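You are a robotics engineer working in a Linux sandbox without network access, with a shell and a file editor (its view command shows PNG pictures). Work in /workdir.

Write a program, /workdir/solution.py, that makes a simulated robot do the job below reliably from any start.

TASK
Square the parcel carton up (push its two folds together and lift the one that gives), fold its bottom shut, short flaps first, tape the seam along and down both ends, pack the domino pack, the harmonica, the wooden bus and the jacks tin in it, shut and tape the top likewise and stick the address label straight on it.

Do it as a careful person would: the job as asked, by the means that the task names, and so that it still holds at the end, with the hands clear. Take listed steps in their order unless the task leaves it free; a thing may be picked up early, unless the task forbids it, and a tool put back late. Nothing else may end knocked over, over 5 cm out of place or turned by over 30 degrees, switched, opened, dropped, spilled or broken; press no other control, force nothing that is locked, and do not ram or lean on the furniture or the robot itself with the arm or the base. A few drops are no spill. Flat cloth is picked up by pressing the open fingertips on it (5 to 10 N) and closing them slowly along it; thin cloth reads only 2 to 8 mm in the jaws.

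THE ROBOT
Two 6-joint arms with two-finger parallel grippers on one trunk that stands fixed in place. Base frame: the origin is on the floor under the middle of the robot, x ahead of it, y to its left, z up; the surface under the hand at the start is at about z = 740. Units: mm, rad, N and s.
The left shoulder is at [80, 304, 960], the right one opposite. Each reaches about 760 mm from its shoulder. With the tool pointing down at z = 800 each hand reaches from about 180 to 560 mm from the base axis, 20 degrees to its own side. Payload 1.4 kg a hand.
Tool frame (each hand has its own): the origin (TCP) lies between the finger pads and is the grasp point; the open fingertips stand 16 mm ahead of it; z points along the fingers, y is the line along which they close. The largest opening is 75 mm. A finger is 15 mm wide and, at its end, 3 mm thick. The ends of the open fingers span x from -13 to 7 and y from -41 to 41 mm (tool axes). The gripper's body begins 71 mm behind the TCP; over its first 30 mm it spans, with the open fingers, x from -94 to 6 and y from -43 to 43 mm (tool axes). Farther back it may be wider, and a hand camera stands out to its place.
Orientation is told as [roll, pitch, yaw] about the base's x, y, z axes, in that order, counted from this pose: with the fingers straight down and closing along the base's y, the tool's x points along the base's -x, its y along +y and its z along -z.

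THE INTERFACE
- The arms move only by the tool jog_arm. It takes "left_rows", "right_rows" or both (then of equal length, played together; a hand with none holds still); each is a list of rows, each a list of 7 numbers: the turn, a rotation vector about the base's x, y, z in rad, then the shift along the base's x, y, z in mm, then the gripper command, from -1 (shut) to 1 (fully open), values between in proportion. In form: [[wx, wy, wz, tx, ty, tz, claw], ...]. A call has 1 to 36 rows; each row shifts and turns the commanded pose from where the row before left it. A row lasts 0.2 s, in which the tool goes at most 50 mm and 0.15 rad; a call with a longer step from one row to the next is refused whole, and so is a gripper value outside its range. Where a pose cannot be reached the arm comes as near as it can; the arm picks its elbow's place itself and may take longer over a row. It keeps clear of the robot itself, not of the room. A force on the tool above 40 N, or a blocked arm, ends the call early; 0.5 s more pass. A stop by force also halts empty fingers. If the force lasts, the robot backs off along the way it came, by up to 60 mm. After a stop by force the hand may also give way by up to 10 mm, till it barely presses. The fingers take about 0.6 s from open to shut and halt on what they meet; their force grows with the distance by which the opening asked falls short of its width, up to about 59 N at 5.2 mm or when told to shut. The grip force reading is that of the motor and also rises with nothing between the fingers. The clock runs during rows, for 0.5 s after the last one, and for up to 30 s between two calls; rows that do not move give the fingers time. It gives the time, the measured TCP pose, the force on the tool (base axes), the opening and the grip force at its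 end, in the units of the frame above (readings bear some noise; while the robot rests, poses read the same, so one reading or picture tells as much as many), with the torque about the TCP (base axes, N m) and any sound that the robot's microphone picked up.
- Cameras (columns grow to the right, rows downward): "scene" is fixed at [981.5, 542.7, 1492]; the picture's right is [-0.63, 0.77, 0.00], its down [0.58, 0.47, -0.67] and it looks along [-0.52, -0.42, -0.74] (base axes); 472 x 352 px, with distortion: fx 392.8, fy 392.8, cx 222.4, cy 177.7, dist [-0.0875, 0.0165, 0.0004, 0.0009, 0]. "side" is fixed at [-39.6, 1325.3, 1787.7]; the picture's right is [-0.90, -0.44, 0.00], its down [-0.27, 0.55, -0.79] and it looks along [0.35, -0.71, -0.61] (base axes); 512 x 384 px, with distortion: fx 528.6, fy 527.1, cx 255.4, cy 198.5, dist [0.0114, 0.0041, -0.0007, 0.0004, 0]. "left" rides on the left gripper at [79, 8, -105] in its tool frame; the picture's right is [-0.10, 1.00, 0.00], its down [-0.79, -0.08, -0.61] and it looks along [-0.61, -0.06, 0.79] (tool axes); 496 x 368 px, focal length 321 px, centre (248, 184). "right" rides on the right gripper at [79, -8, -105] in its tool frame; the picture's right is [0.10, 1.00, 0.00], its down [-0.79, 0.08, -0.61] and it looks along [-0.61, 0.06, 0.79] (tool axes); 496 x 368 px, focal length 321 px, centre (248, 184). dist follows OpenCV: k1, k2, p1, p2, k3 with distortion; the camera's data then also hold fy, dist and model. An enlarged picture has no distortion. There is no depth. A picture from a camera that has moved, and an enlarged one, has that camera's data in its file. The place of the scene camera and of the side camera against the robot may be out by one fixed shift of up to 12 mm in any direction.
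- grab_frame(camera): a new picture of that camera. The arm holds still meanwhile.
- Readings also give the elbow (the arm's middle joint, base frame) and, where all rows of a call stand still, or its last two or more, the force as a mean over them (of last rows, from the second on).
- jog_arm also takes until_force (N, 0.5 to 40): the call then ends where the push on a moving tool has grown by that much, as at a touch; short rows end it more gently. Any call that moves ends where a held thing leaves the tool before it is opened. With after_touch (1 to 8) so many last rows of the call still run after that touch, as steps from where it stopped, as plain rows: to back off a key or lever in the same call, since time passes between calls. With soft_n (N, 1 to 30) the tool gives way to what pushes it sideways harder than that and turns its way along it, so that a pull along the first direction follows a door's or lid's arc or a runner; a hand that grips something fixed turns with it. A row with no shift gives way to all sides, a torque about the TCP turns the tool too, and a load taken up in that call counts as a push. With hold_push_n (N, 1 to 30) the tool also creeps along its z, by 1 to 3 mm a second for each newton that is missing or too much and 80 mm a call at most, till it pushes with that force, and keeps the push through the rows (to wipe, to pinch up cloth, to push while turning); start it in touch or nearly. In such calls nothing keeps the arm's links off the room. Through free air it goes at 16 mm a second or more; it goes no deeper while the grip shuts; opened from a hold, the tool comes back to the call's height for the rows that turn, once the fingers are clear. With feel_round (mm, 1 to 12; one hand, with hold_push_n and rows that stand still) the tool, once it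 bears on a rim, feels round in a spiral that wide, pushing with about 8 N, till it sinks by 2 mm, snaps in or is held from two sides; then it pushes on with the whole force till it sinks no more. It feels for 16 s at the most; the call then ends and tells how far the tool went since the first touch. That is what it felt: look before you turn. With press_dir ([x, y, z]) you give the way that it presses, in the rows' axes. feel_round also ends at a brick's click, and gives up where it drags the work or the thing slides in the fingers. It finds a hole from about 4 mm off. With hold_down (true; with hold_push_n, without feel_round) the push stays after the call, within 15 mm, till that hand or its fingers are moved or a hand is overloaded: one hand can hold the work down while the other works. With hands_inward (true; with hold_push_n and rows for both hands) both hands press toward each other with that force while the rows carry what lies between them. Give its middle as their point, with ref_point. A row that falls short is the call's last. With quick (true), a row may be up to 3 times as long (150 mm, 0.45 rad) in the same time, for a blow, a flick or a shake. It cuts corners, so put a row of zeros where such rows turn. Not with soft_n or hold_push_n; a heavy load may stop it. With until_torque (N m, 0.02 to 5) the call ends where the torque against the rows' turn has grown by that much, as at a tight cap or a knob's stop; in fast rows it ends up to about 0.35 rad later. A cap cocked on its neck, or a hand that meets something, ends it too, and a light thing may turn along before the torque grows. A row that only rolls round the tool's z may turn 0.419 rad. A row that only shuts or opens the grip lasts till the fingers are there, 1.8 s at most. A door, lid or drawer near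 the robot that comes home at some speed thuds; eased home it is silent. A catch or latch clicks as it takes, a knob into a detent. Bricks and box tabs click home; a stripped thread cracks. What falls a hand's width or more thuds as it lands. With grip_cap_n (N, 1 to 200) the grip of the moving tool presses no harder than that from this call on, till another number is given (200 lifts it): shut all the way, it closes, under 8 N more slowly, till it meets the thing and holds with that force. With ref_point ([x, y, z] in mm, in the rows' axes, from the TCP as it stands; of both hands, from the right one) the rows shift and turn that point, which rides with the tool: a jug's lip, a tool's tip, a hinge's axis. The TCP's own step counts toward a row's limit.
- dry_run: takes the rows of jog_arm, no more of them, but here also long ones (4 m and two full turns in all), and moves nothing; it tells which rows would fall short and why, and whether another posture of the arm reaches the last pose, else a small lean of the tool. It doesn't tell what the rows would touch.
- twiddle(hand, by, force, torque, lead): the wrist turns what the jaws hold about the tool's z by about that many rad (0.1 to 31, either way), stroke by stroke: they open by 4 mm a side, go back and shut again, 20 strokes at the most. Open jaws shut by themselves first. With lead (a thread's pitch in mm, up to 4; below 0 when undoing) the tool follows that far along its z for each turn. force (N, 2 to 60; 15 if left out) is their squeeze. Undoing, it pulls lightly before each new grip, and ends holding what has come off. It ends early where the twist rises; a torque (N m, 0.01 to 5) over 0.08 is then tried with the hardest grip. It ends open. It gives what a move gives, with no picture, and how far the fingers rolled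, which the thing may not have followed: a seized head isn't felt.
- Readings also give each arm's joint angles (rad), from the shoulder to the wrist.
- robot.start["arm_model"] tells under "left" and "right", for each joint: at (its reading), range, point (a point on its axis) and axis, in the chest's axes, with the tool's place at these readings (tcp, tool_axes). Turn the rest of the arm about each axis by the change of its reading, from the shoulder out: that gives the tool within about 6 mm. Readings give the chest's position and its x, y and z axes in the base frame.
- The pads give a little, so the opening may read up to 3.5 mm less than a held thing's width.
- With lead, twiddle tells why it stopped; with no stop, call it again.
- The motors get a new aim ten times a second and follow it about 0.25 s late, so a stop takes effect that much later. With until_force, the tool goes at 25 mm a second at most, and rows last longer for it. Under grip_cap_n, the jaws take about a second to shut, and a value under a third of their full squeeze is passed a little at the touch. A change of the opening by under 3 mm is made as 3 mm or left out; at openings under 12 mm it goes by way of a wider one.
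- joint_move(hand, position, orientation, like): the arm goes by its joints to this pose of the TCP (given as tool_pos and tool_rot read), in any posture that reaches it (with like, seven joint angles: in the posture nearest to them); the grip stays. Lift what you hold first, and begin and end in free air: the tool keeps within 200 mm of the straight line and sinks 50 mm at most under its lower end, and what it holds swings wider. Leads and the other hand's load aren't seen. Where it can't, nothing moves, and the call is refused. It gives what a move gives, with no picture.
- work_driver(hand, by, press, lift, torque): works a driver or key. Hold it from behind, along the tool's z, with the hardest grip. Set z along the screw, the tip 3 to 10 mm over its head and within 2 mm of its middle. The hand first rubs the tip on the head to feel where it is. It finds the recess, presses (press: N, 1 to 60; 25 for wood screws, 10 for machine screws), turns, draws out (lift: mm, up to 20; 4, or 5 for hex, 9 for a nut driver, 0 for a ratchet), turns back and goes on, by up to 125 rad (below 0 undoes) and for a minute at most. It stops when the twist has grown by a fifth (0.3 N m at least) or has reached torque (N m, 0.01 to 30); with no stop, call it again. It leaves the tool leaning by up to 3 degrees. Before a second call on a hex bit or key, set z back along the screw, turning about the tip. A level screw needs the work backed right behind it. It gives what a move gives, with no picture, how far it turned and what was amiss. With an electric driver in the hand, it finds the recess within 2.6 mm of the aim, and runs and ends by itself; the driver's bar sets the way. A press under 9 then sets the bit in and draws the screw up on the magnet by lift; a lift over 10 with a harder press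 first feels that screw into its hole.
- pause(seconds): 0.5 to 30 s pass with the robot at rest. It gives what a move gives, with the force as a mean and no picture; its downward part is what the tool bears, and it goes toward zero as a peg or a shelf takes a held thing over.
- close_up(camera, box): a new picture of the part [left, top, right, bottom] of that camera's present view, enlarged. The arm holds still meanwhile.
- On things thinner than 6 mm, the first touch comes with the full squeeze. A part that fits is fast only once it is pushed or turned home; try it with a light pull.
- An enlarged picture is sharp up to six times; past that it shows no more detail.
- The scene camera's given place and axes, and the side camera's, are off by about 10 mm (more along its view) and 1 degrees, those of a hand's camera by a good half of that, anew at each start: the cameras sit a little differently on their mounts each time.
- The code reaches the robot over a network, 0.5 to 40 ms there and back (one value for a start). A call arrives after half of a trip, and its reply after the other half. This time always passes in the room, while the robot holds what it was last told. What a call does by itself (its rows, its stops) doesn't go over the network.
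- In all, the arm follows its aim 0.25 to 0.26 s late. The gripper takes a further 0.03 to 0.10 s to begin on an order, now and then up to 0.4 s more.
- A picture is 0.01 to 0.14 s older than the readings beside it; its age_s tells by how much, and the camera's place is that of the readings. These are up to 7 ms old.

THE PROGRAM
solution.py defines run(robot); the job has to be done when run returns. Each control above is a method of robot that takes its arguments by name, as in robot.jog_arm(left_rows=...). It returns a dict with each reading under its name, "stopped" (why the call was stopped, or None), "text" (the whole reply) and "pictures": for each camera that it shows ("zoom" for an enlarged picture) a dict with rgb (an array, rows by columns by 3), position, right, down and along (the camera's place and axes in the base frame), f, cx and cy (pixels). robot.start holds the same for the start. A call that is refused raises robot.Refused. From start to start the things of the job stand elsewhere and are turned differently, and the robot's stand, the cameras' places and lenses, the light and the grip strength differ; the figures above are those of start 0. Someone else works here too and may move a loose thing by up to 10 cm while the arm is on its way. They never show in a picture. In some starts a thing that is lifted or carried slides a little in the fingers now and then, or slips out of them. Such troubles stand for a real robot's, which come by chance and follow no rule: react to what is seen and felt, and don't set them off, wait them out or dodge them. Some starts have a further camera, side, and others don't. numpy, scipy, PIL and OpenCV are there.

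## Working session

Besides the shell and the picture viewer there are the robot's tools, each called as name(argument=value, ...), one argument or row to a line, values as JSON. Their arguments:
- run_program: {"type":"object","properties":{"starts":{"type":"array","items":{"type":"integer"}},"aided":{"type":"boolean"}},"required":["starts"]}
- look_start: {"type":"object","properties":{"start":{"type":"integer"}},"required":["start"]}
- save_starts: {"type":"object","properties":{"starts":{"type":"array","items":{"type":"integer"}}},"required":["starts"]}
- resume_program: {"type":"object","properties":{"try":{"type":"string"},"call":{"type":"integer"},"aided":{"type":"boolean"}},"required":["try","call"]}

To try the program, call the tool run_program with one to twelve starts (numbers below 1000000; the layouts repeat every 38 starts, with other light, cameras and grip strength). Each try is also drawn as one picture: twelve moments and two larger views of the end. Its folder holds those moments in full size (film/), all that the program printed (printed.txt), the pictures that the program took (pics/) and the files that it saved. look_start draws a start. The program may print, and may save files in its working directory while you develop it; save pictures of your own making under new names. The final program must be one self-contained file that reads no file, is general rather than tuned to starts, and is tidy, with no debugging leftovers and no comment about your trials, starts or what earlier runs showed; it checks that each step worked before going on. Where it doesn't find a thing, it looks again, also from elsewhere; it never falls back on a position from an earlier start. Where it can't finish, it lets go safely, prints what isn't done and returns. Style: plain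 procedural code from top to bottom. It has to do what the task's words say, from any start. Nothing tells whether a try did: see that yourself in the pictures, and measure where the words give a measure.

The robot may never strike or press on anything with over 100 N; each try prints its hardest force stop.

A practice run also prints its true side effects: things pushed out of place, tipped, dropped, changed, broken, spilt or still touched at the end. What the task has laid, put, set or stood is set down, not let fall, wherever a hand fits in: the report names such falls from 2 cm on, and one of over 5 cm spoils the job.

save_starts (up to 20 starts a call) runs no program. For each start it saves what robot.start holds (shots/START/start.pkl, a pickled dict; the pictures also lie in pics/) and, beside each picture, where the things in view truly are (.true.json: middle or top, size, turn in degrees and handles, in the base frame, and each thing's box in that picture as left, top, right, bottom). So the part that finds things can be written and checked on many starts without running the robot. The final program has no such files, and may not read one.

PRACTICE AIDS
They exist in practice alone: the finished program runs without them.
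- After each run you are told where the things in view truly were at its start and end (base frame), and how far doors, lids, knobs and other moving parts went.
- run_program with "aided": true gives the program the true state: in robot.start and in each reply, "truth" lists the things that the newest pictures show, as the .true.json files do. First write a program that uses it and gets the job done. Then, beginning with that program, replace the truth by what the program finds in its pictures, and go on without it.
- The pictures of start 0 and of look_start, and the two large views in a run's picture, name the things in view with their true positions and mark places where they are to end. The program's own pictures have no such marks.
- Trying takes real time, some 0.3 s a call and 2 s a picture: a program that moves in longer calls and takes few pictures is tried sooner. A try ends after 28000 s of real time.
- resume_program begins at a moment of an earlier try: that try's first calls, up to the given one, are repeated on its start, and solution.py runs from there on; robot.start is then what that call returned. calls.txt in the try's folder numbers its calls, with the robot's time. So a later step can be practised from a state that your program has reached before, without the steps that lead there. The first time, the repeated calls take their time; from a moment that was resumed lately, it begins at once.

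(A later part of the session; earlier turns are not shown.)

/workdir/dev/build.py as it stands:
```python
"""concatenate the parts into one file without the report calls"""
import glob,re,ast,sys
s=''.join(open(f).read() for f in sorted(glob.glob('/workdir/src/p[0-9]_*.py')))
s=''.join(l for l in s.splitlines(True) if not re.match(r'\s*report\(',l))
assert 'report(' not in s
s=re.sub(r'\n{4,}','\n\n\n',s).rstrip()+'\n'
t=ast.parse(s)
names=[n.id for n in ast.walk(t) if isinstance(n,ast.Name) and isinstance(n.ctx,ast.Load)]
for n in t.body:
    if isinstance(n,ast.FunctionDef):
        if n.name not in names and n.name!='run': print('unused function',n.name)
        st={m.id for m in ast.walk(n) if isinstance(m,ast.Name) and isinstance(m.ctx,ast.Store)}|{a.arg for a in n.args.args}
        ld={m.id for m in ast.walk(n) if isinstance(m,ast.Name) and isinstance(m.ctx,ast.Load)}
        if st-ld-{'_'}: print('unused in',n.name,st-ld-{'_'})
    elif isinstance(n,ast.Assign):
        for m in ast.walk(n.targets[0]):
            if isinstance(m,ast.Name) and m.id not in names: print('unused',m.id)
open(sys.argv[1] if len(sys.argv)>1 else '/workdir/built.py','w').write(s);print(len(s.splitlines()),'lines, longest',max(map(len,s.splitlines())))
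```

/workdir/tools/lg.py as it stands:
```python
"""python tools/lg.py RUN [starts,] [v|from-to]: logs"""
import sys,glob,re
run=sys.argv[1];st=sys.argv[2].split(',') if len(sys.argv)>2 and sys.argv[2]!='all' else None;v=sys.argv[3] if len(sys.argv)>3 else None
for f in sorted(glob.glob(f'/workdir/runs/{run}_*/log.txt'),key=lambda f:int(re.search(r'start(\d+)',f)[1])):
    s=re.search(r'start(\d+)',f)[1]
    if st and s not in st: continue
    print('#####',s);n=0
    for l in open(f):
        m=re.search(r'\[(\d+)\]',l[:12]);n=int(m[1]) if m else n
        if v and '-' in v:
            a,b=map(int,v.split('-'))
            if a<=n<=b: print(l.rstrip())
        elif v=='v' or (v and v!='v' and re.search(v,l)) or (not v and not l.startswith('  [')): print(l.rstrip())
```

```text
truly, parts that move: parcel carton back bottom flap turns from 90 (shut) to 0 (open) degrees: 0 at the start, -4.2 to 90.4 on the way, 90.3 at the end; parcel carton back wall turns from 90 (shut) to 0 (open) degrees: 178 at the start, 49.5 to 178 on the way, 92.5 at the end; parcel carton front bottom flap turns from 90 (shut) to 0 (open) degrees: 0 at the start, -2.1 to 90.4 on the way, 90.3 at the end; parcel carton left bottom flap turns from 90 (shut) to 0 (open) degrees: 0 at the start, -0.8 to 156 on the way, 90 at the end; parcel carton left wall turns from 90 (shut) to 0 (open) degrees: 2 at the start, 2 to 130.5 on the way, 87.5 at the end; parcel carton back top flap turns from 90 (shut) to 0 (open) degrees: 0 at the start, -1.4 to 4.5 on the way, 1.5 at the end; parcel carton front top flap turns from 90 (shut) to 0 (open) degrees: 0 at the start, 0 to 5 on the way, 1.5 at the end; parcel carton left top flap turns from 90 (shut) to 0 (open) degrees: 0 at the start, 0 to 1.2 on the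 way, 1.2 at the end
[286] Could not pack the jacks tin: stopped in row 3 (left hand): the force on the tool passed its limit at 56 N (the readings are from 
[300] Could not pack the jacks tin: stopped in row 3 (left hand): the force on the tool passed its limit at 55 N (the readings are from 
[314] Could not pack the jacks tin: stopped in row 3 (left hand): the force on the tool passed its limit at 48 N (the readings are from 
FAILED pack the jacks tin

start 91: the program ran to its end; ended at 1244 s after 416 calls; force stops 0; side effects: none; picture: runs/094_start91/film.png
truly, at the start (base frame, mm): parcel carton middle [483.0, 155.0, 751.0], turned -66.0 degrees; domino pack middle [438.0, 461.0, 763.0], turned 108.0 degrees; parcel carton inside top [447.0, 139.0, 827.0], turned -66.0 degrees; harmonica middle [349.0, 332.0, 759.0], turned -121.0 degrees; wooden bus middle [449.0, -356.0, 764.0], turned 40.0 degrees; jacks tin middle [468.0, 368.0, 763.0], turned -104.0 degrees; address label middle [576.0, 389.0, 824.0], turned -90.0 degrees; parcel carton front bottom flap middle [407.0, 121.0, 751.0], turned to 0.0 degrees (shut 90.0, open 0.0); parcel carton left bottom flap middle [396.0, 154.0, 757.0], turned to 0.0 degrees (shut 90.0, open 0.0); parcel carton back bottom flap middle [468.0, -16.0, 760.0], turned to 0.0 degrees (shut 90.0, open 0.0); parcel carton right bottom flap middle [486.0, -47.0, 753.0], turned to -0.0 degrees (shut 90.0, open 0.0); packing board middle [508.0, 79.0, 744.0], turned -90.0 degrees; parcel carton left wall middle [469.0, 187.0, 757.0], turned to 2.0 degrees (shut 90.0, open 0.0); parcel carton back wall middle [545.0, 18.0, 760.0], turned to 178.0 degrees (shut 90.0, open 0.0); red tape gun middle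 [491.0, -222.0, 778.0], turned 2.0 degrees; teal painting shirt middle [481.0, 679.0, 772.0], its own corners (two of the hem, then the upper outer ends) [[396.0, 665.0, 742.0], [473.0, 683.0, 741.0], [529.0, 581.0, 741.0], [424.0, 753.0, 741.0]], the middle of its top edge [571.0, 652.0, 742.0], 20% lying open
truly, at the end (base frame, mm): parcel carton middle [375.0, 12.0, 796.0], turned 29.0 degrees; domino pack middle [419.0, -52.0, 770.0], turned 30.0 degrees; parcel carton inside top [412.0, -55.0, 757.0], turned 29.0 degrees; harmonica middle [441.0, -94.0, 766.0], turned -152.0 degrees; wooden bus middle [393.0, -10.0, 767.0], turned 31.0 degrees; jacks tin middle [423.0, -51.0, 798.0], turned 168.0 degrees; address label middle [401.0, -27.0, 844.0], turned -65.0 degrees; parcel carton left top flap middle [350.0, -88.0, 836.0], turned to 93.3 degrees (shut 90.0, open 0.0); parcel carton left wall middle [317.0, -108.0, 796.0], turned to 87.4 degrees (shut 90.0, open 0.0); red tape gun middle [497.0, -213.0, 778.0], turned 1.0 degrees; parcel carton back top flap middle [436.0, -86.0, 842.0], turned to 90.3 degrees (shut 90.0, open 0.0); label feeder middle [610.0, 389.0, 786.0], turned -90.0 degrees; parcel carton back wall middle [455.0, -119.0, 796.0], turned to 92.6 degrees (shut 90.0, open 0.0); parcel carton left bottom flap middle [350.0, -88.0, 754.0], turned to 89.7 degrees (shut 90.0, open 0.0); parcel carton front top flap middle [393.0, -21.0, 842.0], turned to 90.4 degrees (shut 90.0, open 0.0); teal painting shirt middle [481.0, 679.0, 772.0], its own corners (two of the hem, then the upper outer ends) [[396.0, 665.0, 742.0], [473.0, 683.0, 741.0], [529.0, 581.0, 741.0], [424.0, 753.0, 741.0]], the middle of its top edge [571.0, 652.0, 742.0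], 20% lying open
truly, parts that move: parcel carton front bottom flap turns from 90 (shut) to 0 (open) degrees: 0 at the start, -0.6 to 90.4 on the way, 90 at the end; parcel carton left bottom flap turns from 90 (shut) to 0 (open) degrees: 0 at the start, -0.1 to 154.7 on the way, 89.7 at the end; parcel carton back bottom flap turns from 90 (shut) to 0 (open) degrees: 0 at the start, -8.1 to 90.4 on the way, 90 at the end; parcel carton right bottom flap turns from 90 (shut) to 0 (open) degrees: -0 at the start, -0.1 to 154.5 on the way, 89.8 at the end; parcel carton left wall turns from 90 (shut) to 0 (open) degrees: 2 at the start, 2 to 130.5 on the way, 87.4 at the end; parcel carton back wall turns from 90 (shut) to 0 (open) degrees: 178 at the start, 49.5 to 178 on the way, 92.6 at the end; parcel carton left top flap turns from 90 (shut) to 0 (open) degrees: 0 at the start, 0 to 156.3 on the way, 93.3 at the end; parcel carton front top flap turns from 90 (shut) to 0 (open) degrees: 0 at the start, 0 to 90.4 on the way, 90.4 at the end
[414] The label lies 2 degrees off the seam's line.
```

```bash
cd /workdir
python3 tools/lg.py 094 76 150-175 | cut -c1-190; python3 tools/lg.py 094 all "held gun" | cut -c1-110
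```

```text
##### 76
  [150] r r [ 452. -239.  828.] F[ 1. -0. -0.] w55.0
  [151] r r [ 453. -241.  814.] F[-0.  0.  0.] w55.0
[152] gun q0.53 at [ 489.3 -228.3] 2.0 err [-0.8 -1.7] -0.8 tilt 0
  [153] r r [ 454. -241.  764.] F[-1. -0.  2.] w55.0
  [154] r r [ 454. -241.  764.] F[ 1.  0. -1.] w21.8
[155] held gun q0.67 [ 1.3 -0.6  2.4] err centre [-0.2  2.4  0.2] handle [ 0.3  1.3 -0.3] tilt 0.5
  [156] r r [ 439. -246.  831.] F[ 0.  0. -6.] w21.8
  [157] r r [ 446. -106. 1158.] F[ 0. -0. -5.] w21.8
  [158] r r [ 444.  -16. 1110.] F[ 0.  0. -3.] w21.8
[159] held gun q0.93 [ 1.7 -1.3  1.7] err centre [ 3.9 -0.1  9.2] handle [5.1 0.7 9.7] tilt -0.5
  [160] r r [ 484.    1. 1057.] F[-1. -0. -6.] w21.8
[161] held gun q0.92 [ 1.6 -1.5  2.1] err centre [3.5 1.7 8.8] handle [4.5 2.1 9.4] tilt -0.5
  [162] r r [ 482.    0. 1052.] F[ 4.  1. -2.] w21.8
  [163] r r [ 480.   -0. 1058.] F[-3. -1. -6.] w21.8
  [164] r r [ 469.   -2. 1057.] F[10.  3. -1.] w21.8
[164] roller q0.00 along -121.5 side -3.1 up -39.8 psi 0.37 roll -0.01 yaw 0.01
  [165] r r [ 458.   -7. 1090.] F[ 1.  0. -5.] w21.8
[165] roller q0.00 along -120.8 side -0.6 up -4.1 psi 0.43 roll -0.00 yaw -0.00
  [166] r r [ 405.  -38. 1078.] F[ 9.  4. -2.] w21.8
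[166] roller q0.00 along -107.6 side 24.8 up 5.9 psi 0.72 roll 0.09 yaw 0.02
!! [166] Could not tape the bottom: the tape has not taken hold tape:115 tape_seam:182 require:24
  [167] l l [320. -76. 915.] F[-6. -2. 22.] w74.7
  [168] l l [ 295.  -70. 1013.] F[ 1.  2. -0.] w74.9
  [169] r r [ 378.  -45. 1064.] F[ 1. -1. -3.] w21.8
  [170] r r [ 373.  -74. 1161.] F[-3.  1. -7.] w21.8
  [171] l l [ 425.  312. 1081.] F[ 1. -1. -1.] w74.9
  [172] l l [ 328.  384. 1042.] F[-0. -1.  0.] w74.9
  [173] r r [ 468. -231.  858.] F[-2.  1. -4.] w21.8
  [174] r r [ 436. -240.  813.] F[ 1. -0. -5.] w21.8
  [175] r r [ 453. -242.  777.] F[-1. -1. -3.] w21.8
##### 76
[155] held gun q0.67 [ 1.3 -0.6  2.4] err centre [-0.2  2.4  0.2] handle [ 0.3  1.3 -0.3] tilt 0.5
[159] held gun q0.93 [ 1.7 -1.3  1.7] err centre [ 3.9 -0.1  9.2] handle [5.1 0.7 9.7] tilt -0.5
[161] held gun q0.92 [ 1.6 -1.5  2.1] err centre [3.5 1.7 8.8] handle [4.5 2.1 9.4] tilt -0.5
##### 77
[198] held gun q0.86 [0.2 2.  3.3] err centre [1.2 3.3 0.2] handle [ 1.5  1.4 -0.2] tilt 0.2
[203] held gun q0.93 [1.  1.3 2.7] err centre [6.8 2.8 3.8] handle [7.4 3.7 3.6] tilt 0.2
[205] held gun q0.94 [1.2 1.3 3.5] err centre [6.2 3.4 3.6] handle [6.5 4.3 3.3] tilt -0.6
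[389] held gun q0.85 [0.4 1.6 3.6] err centre [1.9 1.3 0.2] handle [ 1.8  1.2 -0.2] tilt 0.4
[393] held gun q0.93 [1.2 0.8 3.2] err centre [5.8 2.8 3.7] handle [5.6 3.2 4.4] tilt -0.2
[395] held gun q0.93 [1.2 0.8 2.9] err centre [4.1 4.7 3.3] handle [4.2 5.1 4. ] tilt 0.0
##### 79
[150] held gun q0.84 [-2.1  1.   1.4] err centre [4.2 0.8 0.3] handle [ 4.  -0.2 -0.4] tilt 0.5
[171] held gun q0.84 [-1.   1.   2.2] err centre [ 2.7 -0.5  0.2] handle [ 3.2 -0.2 -0.4] tilt 0.6
[175] held gun q0.93 [-1.   0.7  1.4] err centre [2.5 5.3 1.7] handle [2.8 5.1 2.3] tilt -0.2
[177] held gun q0.93 [4.4 1.7 3.1] err centre [0.9 5.3 7.2] handle [-0.1  6.2  6.8] tilt -0.7
##### 80
[138] held gun q0.83 [-0.1  0.2 -1.1] err centre [ 1.2  1.1 -0. ] handle [ 1.4  0.5 -0.1] tilt 0.3
[143] held gun q0.94 [-0.3  1.1 -1.6] err centre [ 6.1 -0.5 -0.1] handle [ 6.2 -0.1  0.8] tilt -0.1
[145] held gun q0.93 [-0.8  0.8 -1.3] err centre [ 3.5  2.2 -0.2] handle [ 4.1  2.4 -0.5] tilt 0.6
[328] held gun q0.85 [ 1.7  0.2 -1.4] err centre [0.  1.1 0.4] handle [ 0.3 -0.  -0.4] tilt 0.5
[333] held gun q0.94 [ 1.1  0.7 -1.5] err centre [ 4.8 -1.2  0.5] handle [ 4.3 -0.3  0.8] tilt -0.4
[335] held gun q0.94 [ 0.7  0.8 -1.5] err centre [ 2.3  1.8 -0.1] handle [3.2 1.9 0.3] tilt -0.0
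##### 81
[150] held gun q0.92 [0.3 1.3 2.5] err centre [-1.4 -0.7  0.3] handle [-1.4 -1.6 -0.3] tilt 0.5
[154] held gun q0.97 [-0.   0.6 -1.6] err centre [ 5.3 -1.2  2.4] handle [ 4.9 -1.5  3.4] tilt -0.1
[156] held gun q0.96 [0.4 0.9 1.3] err centre [ 3.  -1.   3.2] handle [2.  2.5 2.7] tilt -2.4
[365] held gun q0.90 [-0.9  0.6  1.8] err centre [-0.  -0.9  0.2] handle [-0.3 -1.5 -0.2] tilt 0.3
[369] held gun q0.97 [-0.8 -0.1 -1.9] err centre [2.8 0.3 1.4] handle [2.7 0.6 2.2] tilt -0.4
[371] held gun q0.95 [-1.   0.2  0.8] err centre [2.7 0.  1.1] handle [2.4 2.7 1.5] tilt -2.0
##### 82
[145] held gun q0.70 [ 1.8 -0.8 -0.5] err centre [-0.1 -2.1  0.3] handle [ 0.5 -3.5 -0.3] tilt 0.4
[149] held gun q0.94 [ 1.2  0.3 -1.3] err centre [ 4.3 -1.9  4.2] handle [ 5.1 -0.6  5. ] tilt -0.3
[151] held gun q0.93 [ 1.1  0.1 -0.7] err centre [ 3.9 -1.6  4.2] handle [ 5.4 -1.1  4.8] tilt -0.4
[353] held gun q0.73 [ 2.8 -0.8 -0.1] err centre [-1.  -1.9  0.5] handle [-0.6 -2.5 -0.5] tilt 0.6
[357] held gun q0.93 [ 1.8 -0.1  0.9] err centre [ 2.6 -0.8  4.7] handle [2.9 0.2 6.4] tilt -0.5
[359] held gun q0.92 [1.4 0.1 1.1] err centre [ 2.1 -0.1  4.8] handle [2.3 0.7 5.3] tilt -0.2
##### 85
[155] held gun q0.86 [-1.1 -2.4  2.1] err centre [-0.1 -1.6  0.3] handle [-0.4  0.  -0.3] tilt 0.4
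[159] held gun q0.91 [-1.4 -1.7  3.1] err centre [ 4.6 -1.4  3.9] handle [5.7 0.5 5. ] tilt -0.5
[161] held gun q0.92 [-1.4 -1.8  3.4] err centre [ 4.4 -0.4  3.2] handle [5.3 1.3 4.2] tilt -0.5
[341] held gun q0.84 [-2.4 -1.7  2.5] err centre [ 0.4 -0.7  0.4] handle [ 0.4 -0.3 -0.4] tilt 0.5
[345] held gun q0.92 [-1.7 -1.3  2.5] err centre [ 3.5 -0.3  2.7] handle [4.1 1.6 3.3] tilt -0.4
[347] held gun q0.93 [-1.6 -1.2  2.5] err centre [3.6 0.3 2.4] handle [4.8 2.  3. ] tilt -0.8
##### 86
[148] held gun q0.45 [3.7 2.6 1.7] err centre [-1.4  2.4  0.2] handle [-0.6  0.7 -0.2] tilt 0.3
[177] held gun q0.51 [1.6 1.9 1.2] err centre [-0.1  2.6  0.3] handle [ 0.4  1.2 -0.4] tilt 0.6
[181] held gun q0.90 [0.6 2.8 0.4] err centre [5.6 1.  3.1] handle [6.1 1.5 3.1] tilt -0.2
[183] held gun q0.90 [0.9 3.1 0.4] err centre [3.8 2.  2.8] handle [5.  2.9 3.5] tilt -0.5
[369] held gun q0.46 [-17.4   3.1   2.7] err centre [-0.6  2.1  0.2] handle [-0.2  0.7 -0.3] tilt 0.5
[399] held gun q0.45 [-4.5  1.6  5.5] err centre [-0.1  3.   0.4] handle [ 0.1  2.4 -0.5] tilt 0.7
[429] held gun q0.50 [-17.5   2.5   3.2] err centre [1.9 2.5 0.7] handle [ 2.2  1.5 -0.8] tilt 1.0
##### 87
[133] held gun q0.90 [-0.5  1.   0.3] err centre [ 1.6 -2.6  0.5] handle [ 1.7 -3.8 -0.5] tilt 0.6
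[137] held gun q0.93 [-0.6  0.9  0.2] err centre [ 3.9 -3.1  0.3] handle [ 4.  -2.3  0.8] tilt -0.7
[139] held gun q0.93 [-1.   0.7 -0. ] err centre [ 3.7 -1.8 -0.4] handle [ 3.7 -0.6  0.2] tilt -0.6
[348] held gun q0.91 [ 1.1  0.2 -0.1] err centre [ 0.5 -2.7  0.2] handle [ 0.5 -2.2 -0.2] tilt 0.3
[352] held gun q0.92 [0.9 0.9 7.1] err centre [ 2.8 -3.6  1.4] handle [0.7 2.1 1.7] tilt -3.1
[354] held gun q0.93 [0.5 0.6 0.8] err centre [ 2.2 -0.4  0.8] handle [ 2.4 -1.5  1.8] tilt -0.0
##### 89
[137] held gun q0.87 [-1.7 -1.8  1.9] err centre [-1.2  1.1  0.5] handle [-1.2  2.5 -0.6] tilt 0.7
[141] held gun q0.93 [-2.6 -1.   2.5] err centre [ 2.2  1.6 -0. ] handle [2.9 3.2 0.3] tilt -0.2
[143] held gun q0.92 [-2.1 -1.3  2.5] err centre [ 0.3  4.3 -0.7] handle [1.9 4.8 0.8] tilt -0.5
[353] held gun q0.90 [-0.6 -0.4  1.3] err centre [-1.9  1.   0.2] handle [-1.3  1.3 -0.3] tilt 0.5
[357] held gun q0.96 [-1.  -0.  -0.2] err centre [-0.   4.4  0.9] handle [-0.   4.1  0.5] tilt 0.3
[359] held gun q0.91 [-1.3  0.2  1.9] err centre [0.4 3.9 0.2] handle [0.6 5.  0.4] tilt -0.7
##### 90
[161] held gun q0.71 [10.9  1.3 -3.6] err centre [-1.7  0.3 -0.4] handle [-1.7 -1.2  0.4] tilt 0.5
[175] held gun q0.83 [ 1.6 -0.1  1.1] err centre [3.5 0.7 0.2] handle [ 3.   0.7 -0.2] tilt 0.3
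[179] held gun q0.86 [1.  2.1 1.5] err centre [5.3 2.4 0.3] handle [6.  3.2 1.9] tilt -0.2
[181] held gun q0.86 [0.6 1.9 1.3] err centre [4.2 3.2 0.4] handle [5.8 4.1 1. ] tilt -0.5
##### 91
[145] held gun q0.75 [0.4 0.5 2.7] err centre [-1.7  0.2  0.1] handle [-1.8 -0.  -0.2] tilt 0.4
[149] held gun q0.93 [-0.2  0.   0.8] err centre [ 3.5 -0.4  2.8] handle [4.6 0.4 3.8] tilt 0.0
[151] held gun q0.93 [-0.2  0.1  3.3] err centre [ 3.1 -0.9  2.9] handle [3.7 1.3 3.7] tilt -0.8
[337] held gun q0.76 [-2.2  1.4  1.8] err centre [0.5 0.3 0.6] handle [ 0.3 -0.7 -0.6] tilt 0.7
[341] held gun q0.88 [-2.9  0.9  0.4] err centre [4.1 0.3 0.7] handle [3.7 0.7 1.2] tilt -0.4
[343] held gun q0.79 [-2.4  0.8  2.6] err centre [2.  3.2 0.6] handle [1.5 3.4 1.3] tilt -0.4
```

```bash
cd /workdir; cat > /tmp/tp2.py <<'E'
import re,glob,sys
for f in sorted(glob.glob('/workdir/runs/09[34]_*/log.txt')):
    rows=[];cur=[];err=''
    for l in open(f):
        m=re.match(r'\[(\d+)\] held gun.*err centre \[(.*?)\]',l)
        if m:
            if cur: rows.append((err,cur));cur=[]
            err=' '.join('%4.1f'%float(x) for x in m[2].split())
        m=re.match(r'\[(\d+)\] roller q0.00 along (\S+) side (\S+) up (\S+)',l)
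        if m: cur.append('%4d,%3d,%3d'%tuple(round(float(x)) for x in m.groups()[1:]))
    if cur: rows.append((err,cur))
    for e,c in rows: print(f[14:25].replace('start',''),e,'|','|'.join(c[:5]),len(c))
E
python3 /tmp/tp2.py; python3 tools/lg.py 094 76 "survey|carton q" | cut -c1-170 | tail -7
```

```text
093_40  5.4  1.9 -0.4 | -122, -1,-40|-123,  2, -2| -79,  4,  6|  99,  2,  7| 124,  3,-36 7
093_40  2.3  3.0  0.1 | -120, -3,-40|-123,  2, -6| -81,  2,  7|  94, -1, 10| 125,  1,-40 7
093_40  4.4  2.9 -0.7 | -119, -2,-42|-123,  0, -5| -78,  0,  6|  96,  0,  9| 126,  2,-40 7
093_45  4.8 -2.4  3.6 | -119, -4,-38|-120, -1, -2| -83,  4, 10|  99, -3,  9| 124,  6,-43 7
093_45  3.7  1.5  1.1 | -119, -3,-40|-123,  0, -2| -80,  2,  7|  98, -1, 10| 124,  7,-42 7
093_45  3.5  0.3  1.4 | -120, -4,-41|-124, -2, -4| -82,  3,  8|  96, -1, 10| 123,  7,-44 7
093_46  3.8 -2.8  2.8 | -115, -8,-38|-120, -2, -2| -82,  1, 10|  97, -1, 10| 129,  1,-40 7
093_46  2.8  0.2  1.6 | -122, -1,-37|-125,  4, -2| -80,  2,  9|  95,  2, 11| 124,  4,-40 7
093_46  3.1  0.7  0.5 | -122, -2,-41|-125,  2, -6| -79,  0,  6|  96, -2, 10| 124,  3,-40 7
093_50  2.8  4.1  2.5 | -122, -2,-40|-123,  1, -2| -86,  6,  9|  96, -2, 10| 125,  0,-40 7
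093_50  3.7  1.8  0.4 | -121, -2,-40|-125,  1,  0| -78,  0,  9|  96, -1, 11| 124,  2,-38 7
093_52  6.4  2.6  2.0 | -120, -3,-40|-121, -2,  0| -82,  3,  8|  85,  7,  9|  85, -1, 10 9
093_67  6.0  4.6  1.6 | -124, -1,-39|-126,  2, -1| -79,  2,  9|  98,  1,  9| 124,  2,-37 7
093_67  4.0  5.2  0.6 | -124,  1,-42|-126,  4, -3| -82,  4,  8|  93,  1, 10| 121,  2,-39 7
093_71  2.1  0.8  2.7 | -117, -4,-38|-120, -1, -1| -80,  4, 10|  98, -4,  9| 127, -1,-43 7
093_71  0.3  1.9  2.6 | -121, -1,-38|-125,  2,  0| -81,  3, 10|  94,  1, 13| 123,  6,-37 7
093_71  0.4  2.0  3.0 | -119, -1,-42|-123,  2,  0| -79,  2, 10|  94,  0, 13| 126,  2,-38 7
093_72  3.8  2.7  2.1 | -120, -3,-41|-122,  0, -4| -86,  4,  9|  96, -2,  8| 126, -5,-41 7
093_72  5.8  1.1  0.1 | -122, -1,-38|-124,  0,  1| -77,  1,  7| 100,  1,  7| 121,  2,-35 7
094_76  3.5  1.7  8.8 | -122, -3,-40|-121, -1, -4|-108, 25,  6 3
094_77  6.2  3.4  3.6 | -125,  0,-39|-124,  1,  0| -79,  1, 10|  98,  1,  9| 123,  2,-36 7
094_77  4.1  4.7  3.3 | -122,  0,-40|-125,  1, -3| -83,  2, 10|  95,  0, 13| 123,  4,-35 7
094_79  0.9  5.3  7.2 | -117, -2,-40|-118, -1, -3| -83,  2,  9|  98, -4,  9| 127, -1,-42 7
094_80  3.5  2.2 -0.2 | -123, -1,-39|-124,  1, -1| -81,  3,  7|  96, -1, 10| 125,  4,-42 7
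094_80  2.3  1.8 -0.1 | -121,  0,-39|-124,  3, -3| -79,  2,  7|  97,  1, 10| 125,  2,-40 7
094_81  3.0 -1.0  3.2 | -125, -1,-42|-125,  0, -5| -86,  1,  9|  92, -4, 10| 124, -2,-42 7
094_81  2.7  0.0  1.1 | -121, -4,-41|-124,  1, -4| -84,  3,  8|  95,  1, 11| 124,  3,-41 7
094_82  3.9 -1.6  4.2 | -124, -1,-40|-124,  0, -1| -84,  3, 10|  98, -3, 11| 124, -1,-39 7
094_82  2.1 -0.1  4.8 | -121, -2,-40|-123,  1, -2| -82,  2, 11|  95, -2, 14| 125, -1,-35 7
094_85  4.4 -0.4  3.2 | -127, -2,-38|-127,  2, -1| -83,  5,  9|  98,  0,  9| 122,  6,-39 7
094_85  3.6  0.3  2.4 | -124, -3,-42|-125,  2, -5| -83,  2,  8|  93, -1, 10| 124,  2,-40 7
094_86  3.8  2.0  2.8 | -123,  0,-40|-124,  0, -3| -84,  4,  9|  97, -2, 10| 125, -1,-39 7
094_87  3.7 -1.8 -0.4 | -124, -2,-40|-126,  2, -3| -85,  5,  7|  97,  1,  8| 123,  4,-40 7
094_87  2.2 -0.4  0.8 | -122,  0,-41|-125,  3, -2| -80,  4,  8|  94,  3, 11| 124,  4,-40 7
094_89  0.3  4.3 -0.7 | -124, -1,-40|-126,  2, -4| -84,  3,  7|  96, -3, 10| 124, -2,-38 7
094_89  0.4  3.9  0.2 | -121, -2,-40|-124,  2, -4| -81,  4,  8|  94,  2, 10| 124,  0,-38 7
094_90  4.2  3.2  0.4 | -121, -2,-42|-121,  0, -4| -86,  6,  7|  96,  0,  9| 127,  1,-39 7
094_91  3.1 -0.9  2.9 | -123, -3,-38|-125, -1,  1| -80,  1,  9| 101, -5,  8| 122,  2,-38 7
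094_91  2.0  3.2  0.6 | -121,  0,-40|-124, -1, -1| -78,  0,  8|  99, -2, 10| 123,  2,-37 7
[114] carton q0.54 on flaps [394.1 -53.4] 18.7 sh 90.0 fl [90. 90.  0.  0.] | err [ 4.8 -0.8  0.1] 1.1 wz -1.00 TRUE sh 91.6 fl [93, 94, -4, 0]
[117] carton q0.57 on flaps [393.5 -54. ] 198.1 sh 90.0 fl [90. 90.  0.  0.] | err [ 4.2 -1.3  0.1] 0.4 wz -1.00 TRUE sh 91.6 fl [93, 94, -4, 0]
[129] carton q0.56 on flaps [390.  -44.8] 202.6 sh 90.0 fl [90. 90.  1. 47.] | err [1.6 0.4 0.1] 0.3 wz -1.00 TRUE sh 87.6 fl [93, 94, 52, 0]
[141] carton q0.65 on flaps [391.6 -47.6] 200.9 sh 90.0 fl [90. 90. 51. 48.] | err [1.8 2.  0.2] -0.8 wz -1.00 TRUE sh 87.4 fl [93, 94, 52, 52]
[183] carton q0.71 on flaps [286.7 -64.9] 196.5 sh 86.2 fl [89. 72. 82. 68.] | err [ 4.8 -3.7  5.6] -1.0 wz -0.98 TRUE sh 87.4 fl [93, 94, 53, 53]
[193] carton q0.74 on flaps [288.4 -68.6] 200.2 sh 88.6 fl [86. 73. 75. 59.] | err [ 6.5 -7.4  5.8] 2.8 wz -0.98 TRUE sh 87.4 fl [93, 94, 53, 53]
[205] carton q0.75 on flaps [287.8 -68.6] 200.0 sh 88.8 fl [85. 74. 74. 58.] | err [ 5.9 -7.4  5.7] 2.5 wz -0.98 TRUE sh 87.4 fl [93, 94, 53, 53]
```

```bash
cd /workdir; cat src/p3_calib.py
```

```text
# ---------------------------------------------------------------- calibration

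BOARD_TOP, BOARD_HALF = 749, vec(180, 460, 4.5)
CARD = 3.5
LONG, SHORT = 220, 150                  # the carton's inner sizes
LONG_WALL, SHORT_WALL, FLAP = 91, 82, 76
SURVEY = ((0.42, 0.14, 1.93, 0.72, 1.45, -1.83), (-0.29, 0.37, 1.57, 1.34, 1.2, -1.6),
          (0.67, -0.15, 2.16, 0.6, 1.63, -0.78), (0.7, 0.15, 2.03, 1.06, 2.45, -0.62),
          (-0.35, 0.1, 1.6, 1.35, 1.57, 0.0), (0.49, 0.33, 1.66, 1.3, 2.05, 0.78),
          (-0.1, 0.0, 2.37, 0.72, 0.46, 1.35), (-0.77, -0.07, 2.53, 0.88, 0.35, 1.65),
          (0.1, -0.1, 1.6, 1.4, 1.57, 0.3))
ERROR_SPREAD = vec(0.004, 0.004, 0.004, 0.045, 0.02, 0.05, 9, 9, 9, 6, 6, 6, 0.008, 0.008, 0.008)
CARD_GLOW = 0.7                         # pixels by which blur spreads the brighter side of an edge
FINGERTIPS = vec([6, -39, 16], [6, 39, 16])


def board_solid(x, y, yaw):
    return [(vec(x, y, BOARD_TOP - BOARD_HALF[2]), rot(Z * yaw), BOARD_HALF)]


def flat_solid(x, y, yaw):
    """The carton as it lies folded flat: four walls in two layers, each with its two flaps."""
    Q, solid = rot(Z * yaw), []
    for side, z, slope, length, wall in ((75, 4, 0, LONG, LONG_WALL), (-110, 6.3, -0.035, SHORT, SHORT_WALL),
                                         (-75, 11, 0, LONG, LONG_WALL), (110, 8.3, -0.035, SHORT, SHORT_WALL)):
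        middle, R = vec(x, y, BOARD_TOP) + Q @ vec(0, side, z), Q @ rot(X * slope)
        solid.append((middle, R, vec(wall, length, CARD) / 2))
        solid += [(middle + Q @ X * s * (wall + FLAP) / 2, R, vec(FLAP, length - 6, CARD) / 2) for s in (-1, 1)]
    return solid


def fingertip_pixels(views):
    """The open fingers' tips: the upper ends of the two wedges that stay dark in all pictures."""
    steady = np.percentile([view["rgb"].max(2) for view in views], 70, axis=0).astype(np.float32)
    p, R = views[0]["tool"]
    tips = []
    for u, v in project(views[0], p + FINGERTIPS @ R.T)[0].astype(int):
        patch = cv2.resize(steady[v - 50:v + 70, u - 60:u + 60], None, fx=4, fy=4)
        dark = patch < (np.percentile(patch[320:], 8) + np.median(patch[:160])) / 2
        _, labels, stats, _ = cv2.connectedComponentsWithStats(dark.astype(np.uint8))
        rows, columns = np.nonzero(labels == 1 + stats[1:, cv2.CC_STAT_AREA].argmax())
        tips.append((vec(columns[rows < rows.min() + 10].mean(), rows.min() - 0.5) + 0.5) / 4 - 0.5 + (u - 60, v - 50))
    return np.array(tips)


def fingertip_misfit(view, tips):
    p, R = view["tool"]
    return 4 * (project(view, p + FINGERTIPS @ R.T)[0] - tips).ravel()


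def best_rectangle(image, grid, half, rim, yaws):
    """Place and yaw of the rectangle that has the most of the image inside it and the least round it."""
    cell = grid[0, 1, 1] - grid[0, 0, 1]
    span = int((norm(half) + rim) / cell)
    offsets = np.stack(np.mgrid[-span:span + 1, -span:span + 1], -1) * cell
    results = []
    for yaw in yaws:
        beyond = (np.abs(offsets @ rot(Z * yaw)[:2, :2]) - half).max(-1)
        fit = cv2.filter2D(image, -1, np.sign(-beyond) * (beyond < rim), borderType=cv2.BORDER_CONSTANT)
        results.append((fit.max(), *grid.reshape(-1, 3)[fit.argmax(), :2], yaw))
    return vec(*max(results)[1:])


def rough_layout(views):
    """Board and flat carton, to a few centimetres, from a map of what is green."""
    grid = ground_grid((60, 860), (-760, 760), BOARD_TOP, 6)
    total, count = evidence(views, [np.clip(3.3 - 3 * np.abs(warmth(view) + 1.3), -1, 1) for view in views], grid)
    green = total / (count + 0.5)
    board = best_rectangle(green + 0.5 * count / (count + 0.5), grid, BOARD_HALF[:2], 50, np.arange(-0.12, 0.13, 0.03))
    on_board = (np.abs((grid[..., :2] - board[:2]) @ rot(Z * board[2])[:2, :2]) < BOARD_HALF[:2] - 15).all(-1)
    return board, best_rectangle(-green * on_board, grid, vec(121, 185), 35, np.arange(-0.8, 0.81, 0.05))


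def calibrate(views):
    """Fit the errors of both arms and cameras, the board and the flat carton to the edges in the views."""
    tips, start = {}, []
    for hand in HANDS:
        own = [view for view in views if view["hand"] == hand]
        tips[hand] = fingertip_pixels(own)
        start.append(least_squares(lambda e: fingertip_misfit(place_camera(own[0], e), tips[hand]),
                                   np.zeros(15), 0, ERROR_SPREAD, 1e3))

    def placed(x):
        return [place_camera(view, x[:15] if view["hand"] == "left" else x[15:30]) for view in views]

    views = [dict(view, free=unhidden(view), warmth=warmth(view)) for view in placed(np.concatenate(start))]
    x = prior = np.concatenate([*start, *rough_layout(views)])
    spread = np.concatenate([ERROR_SPREAD, ERROR_SPREAD, (100, 100, 0.2) * 2])
    marks = edge_marks(flat_solid(0, 0, 0) + board_solid(0, 0, 0), 12)

    def misfit(x):
        boxes, cameras = stack(flat_solid(*x[33:]) + board_solid(*x[30:33])), placed(x)
        edges = [((project(view, mark_points(boxes, numbers, places))[0] - pixels) * normals).sum(1)
                 for view, (numbers, places, pixels, normals) in zip(cameras, found)]
        own = {view["hand"]: view for view in cameras}
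        return np.concatenate([fingertip_misfit(own[hand], tips[hand]) for hand in HANDS] + edges)

    for reach in (45, 35, 25, 15, 8, 5):
        flat, board, found = flat_solid(*x[33:]), board_solid(*x[30:33]), []
        for view in placed(x):
            card = outline(view, flat, board, [part[marks[0] < 12] for part in marks])
            rim = outline(view, board, flat, [part[marks[0] == 12] * k for part, k in zip(marks, (0, 1, 1))])
            card, rim = [part[card[4] == 0] for part in card], [part[rim[4] < 0] for part in rim]
            numbers, places, pixels, normals = map(np.concatenate, zip(card, (rim[0] + 12, rim[1], rim[2], -rim[3])))
            pixels, good = find_edges(view, view["warmth"], pixels, normals, reach)
            found.append((numbers[good], places[good], (pixels - CARD_GLOW * normals)[good], normals[good]))
        x = least_squares(misfit, x, prior, spread, reach / 5, 3)
    state["errors"] = {"left": x[:15], "right": x[15:30]}
    for view in placed(x):
        p, R = view["tool"]
        state["mount"][view["hand"]] = R.T @ (view["eye"] - p), R.T @ view["axes"]
    return placed(x), x[30:33], x[33:], np.abs(misfit(x))
```

```bash
cd /workdir; python3 tools/lg.py 094 79 236-262 | cut -c1-170; python3 tools/lg.py 094 90 272-290 | cut -c1-230
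```

```text
##### 79
[236] held harmonica q0.79 err [ 2.9  4.7 19.9] tilt 40/16
  [237] l l [416.  22. 876.] F[ 1. -1.  0.] w27.5
  [238] l l [415.  22. 874.] F[0. 1. 0.] w27.5
  [239] l l [415.  -8. 773.] F[-1.  2.  0.] w27.5
  [240] l l [416.  -9. 773.] F[-3.  2.  0.] w35.7
  [241] l l [412.  58. 959.] F[-0. -0. -1.] w35.7
  [242] lr l [ 323.  196. 1076.] F[ 1. -1.  2.] w74.8 r [ 329. -107. 1078.] F[0. 1. 1.] w74.5
  [243] lr l [ 321.  198. 1077.] F[-0.  0.  1.] w74.8 r [ 323.  -96. 1080.] F[0. 1. 1.] w74.5
[245] carton q0.88 [('har',[9,-54,-30],3,0)] on bottom [403.5  45.6] 3.2 sh 86.0 fl [ 0.  0. -1. -2.] | err [ 4.9 -2.2 -0.2] 3.5 wz 1.00 TRUE sh 87.5 fl [1, -1, 0, 0]
=== [245] pack the wooden bus  t=705 real=871 cpu=46
  [246] l l [ 351.  390. 1049.] F[ 0. -0. -1.] w74.8
  [247] r r [ 516. -331.  898.] F[-1.  0.  1.] w54.7
  [248] r r [ 526. -403.  852.] F[-3.  1.  0.] w54.7
[249] wooden bus q0.34 at [ 558.4 -420.5] 152.3 err [1.7 1.2] 0.5 tilt 0
  [250] r r [ 520. -399.  878.] F[2. 0. 0.] w54.7
  [251] r r [ 489. -445.  950.] F[ 1. -1. -1.] w74.5
[252] wooden bus q0.85 at [ 561.  -420.9] 151.8 err [4.3 0.9] 0.0 tilt 0
  [253] r r [ 526. -401.  853.] F[-1. -0.  0.] w54.7
[254] wooden bus q0.31 at [ 558.4 -419.4] 151.9 err [1.6 2.4] 0.1 tilt 0
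  [255] r r [ 521. -398.  880.] F[-2.  0. -1.] w54.7
  [256] r r [ 489. -446.  950.] F[ 2. -2.  0.] w74.5
[257] wooden bus q0.86 at [ 561.2 -420.6] 151.6 err [4.4 1.2] -0.2 tilt 0
  [258] r r [ 526. -400.  854.] F[-3.  0.  1.] w54.7
[259] wooden bus q0.31 at [ 558.3 -419.8] 151.8 err [1.6 1.9] 0.0 tilt 0
  [260] r r [ 521. -399.  880.] F[ 1. -2. -1.] w54.7
  [261] r r [ 489. -448.  948.] F[ 1. -0. -0.] w74.5
[262] wooden bus q0.85 at [ 560.1 -420. ] 151.8 err [3.4 1.8] -0.0 tilt 0
##### 90
  [272] l l [456. 150. 946.] F[ 4. -1.  1.] w45.1
  [273] l l [410.   2. 977.] F[-2.  2. -3.] w45.1
[274] held domino pack q0.62 err [ 5.1 -1.6 -0. ] tilt 14/15
  [275] l l [412.  -2. 878.] F[-4.  3. -2.] w45.1
  [276] l l [413.  -3. 879.] F[ 1. -0. -1.] w45.1
  [277] l l [413.  -6. 775.] F[-0.  0.  0.] w45.1
  [278] l l [413.  -6. 775.] F[-2.  1.  0.] w53.2
  [279] l l [410.   3. 976.] F[-0. -1. -1.] w53.2
  [280] lr l [ 290.  133. 1063.] F[ 2. -0.  2.] w75.0 r [ 318. -160. 1079.] F[1. 1. 1.] w75.0
[282] carton q0.78 [('dom',[1,-1,-26],0,0),('har',[1,-51,-30],0,0),('woo',[-5,44,-28],2,0)] on bottom [404.5  -5.7] 21.1 sh 90.0 fl [0. 0. 1. 2.] | err [ 3.   0.8 -0.2] 0.7 wz 1.00 TRUE sh 87.5 fl [1, 0, 2, 2]
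=== [282] pack the jacks tin  t=766 real=952 cpu=47
  [283] r r [ 343. -384. 1045.] F[0. 0. 1.] w75.0
  [284] l l [356. 366. 858.] F[-0.  0.  2.] w75.0
[285] jacks tin q0.83 at [332.  374.9] 176.9 err [0.1 0.4] 0.9 tilt 0
  [286] l l [346. 368. 828.] F[0. 2. 5.] w75.0 stopped in row 3 (left hand): the force on the tool passed its limit at 56 N (the readings are from after the stop); the commanded pose is now the measured one
!! [286] Could not pack the jacks tin: stopped in row 3 (left hand): the force on the tool passed its limit at 56 N (the readings are from after the stop); the commanded pose is now the measured one <lambda>:165 pack:145 take_item
  [287] l l [346. 368. 828.] F[-0.  0.  4.] w75.0
  [288] l l [346. 374. 936.] F[-0. -0. -1.] w75.0
  [289] r r [ 343. -384. 1045.] F[ 1. -0.  1.] w75.0
  [290] r r [ 330. -381. 1152.] F[ 0. -0. -2.] w75.0
```

```bash
cd /workdir; python3 tools/ov.py 4 0.5 094_79:249 094_79:252 094_79:236 094_90:285 094_86:148 094_86:369 094_81:150 094_76:114:0; python3 tools/lg.py 094 79 "harmon|bus q" | cut -c1-120 | head -14; python3 tools/lg.py 094 90 "tin q|label q" | cut -c1-120
```

```text
##### 79
[34] harmonica q0.31 at [407.7 303.1] 106.0 err [ 54.7 157. ] 18.2 tilt 0
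[36] harmonica q0.86 at [352.9 143. ] 89.0 err [-0.1 -3.1] 1.2 tilt 0
[38] wooden bus q0.82 at [ 560.9 -421.1] 151.5 err [4.2 0.6] -0.3 tilt 0
[41] harmonica q0.91 at [351.6 146.4] 88.3 err [-1.4  0.3] 0.5 tilt 0
[44] harmonica q0.83 at [352.3 146.2] 88.4 err [-0.7  0.2] 0.6 tilt 0
=== [215] pack the harmonica  t=623 real=790 cpu=40
[228] harmonica q0.91 at [376.5 418.8] 151.2 err [1.5 1.9] 0.5 tilt 0
[231] harmonica q0.85 at [376.7 417.5] 150.9 err [1.7 0.6] 0.1 tilt 0
[236] held harmonica q0.79 err [ 2.9  4.7 19.9] tilt 40/16
[249] wooden bus q0.34 at [ 558.4 -420.5] 152.3 err [1.7 1.2] 0.5 tilt 0
[252] wooden bus q0.85 at [ 561.  -420.9] 151.8 err [4.3 0.9] 0.0 tilt 0
[254] wooden bus q0.31 at [ 558.4 -419.4] 151.9 err [1.6 2.4] 0.1 tilt 0
[257] wooden bus q0.86 at [ 561.2 -420.6] 151.6 err [4.4 1.2] -0.2 tilt 0
##### 90
[35] jacks tin q0.78 at [332.  374.8] 137.8 err [0.1 0.3] -38.1 tilt 0
[285] jacks tin q0.83 at [332.  374.9] 176.9 err [0.1 0.4] 0.9 tilt 0
[299] jacks tin q0.81 at [332.1 374.4] 172.5 err [ 0.2 -0.1] -3.5 tilt 0
[313] jacks tin q0.81 at [332.2 374.6] 139.8 err [0.3 0.1] -36.1 tilt 0
```

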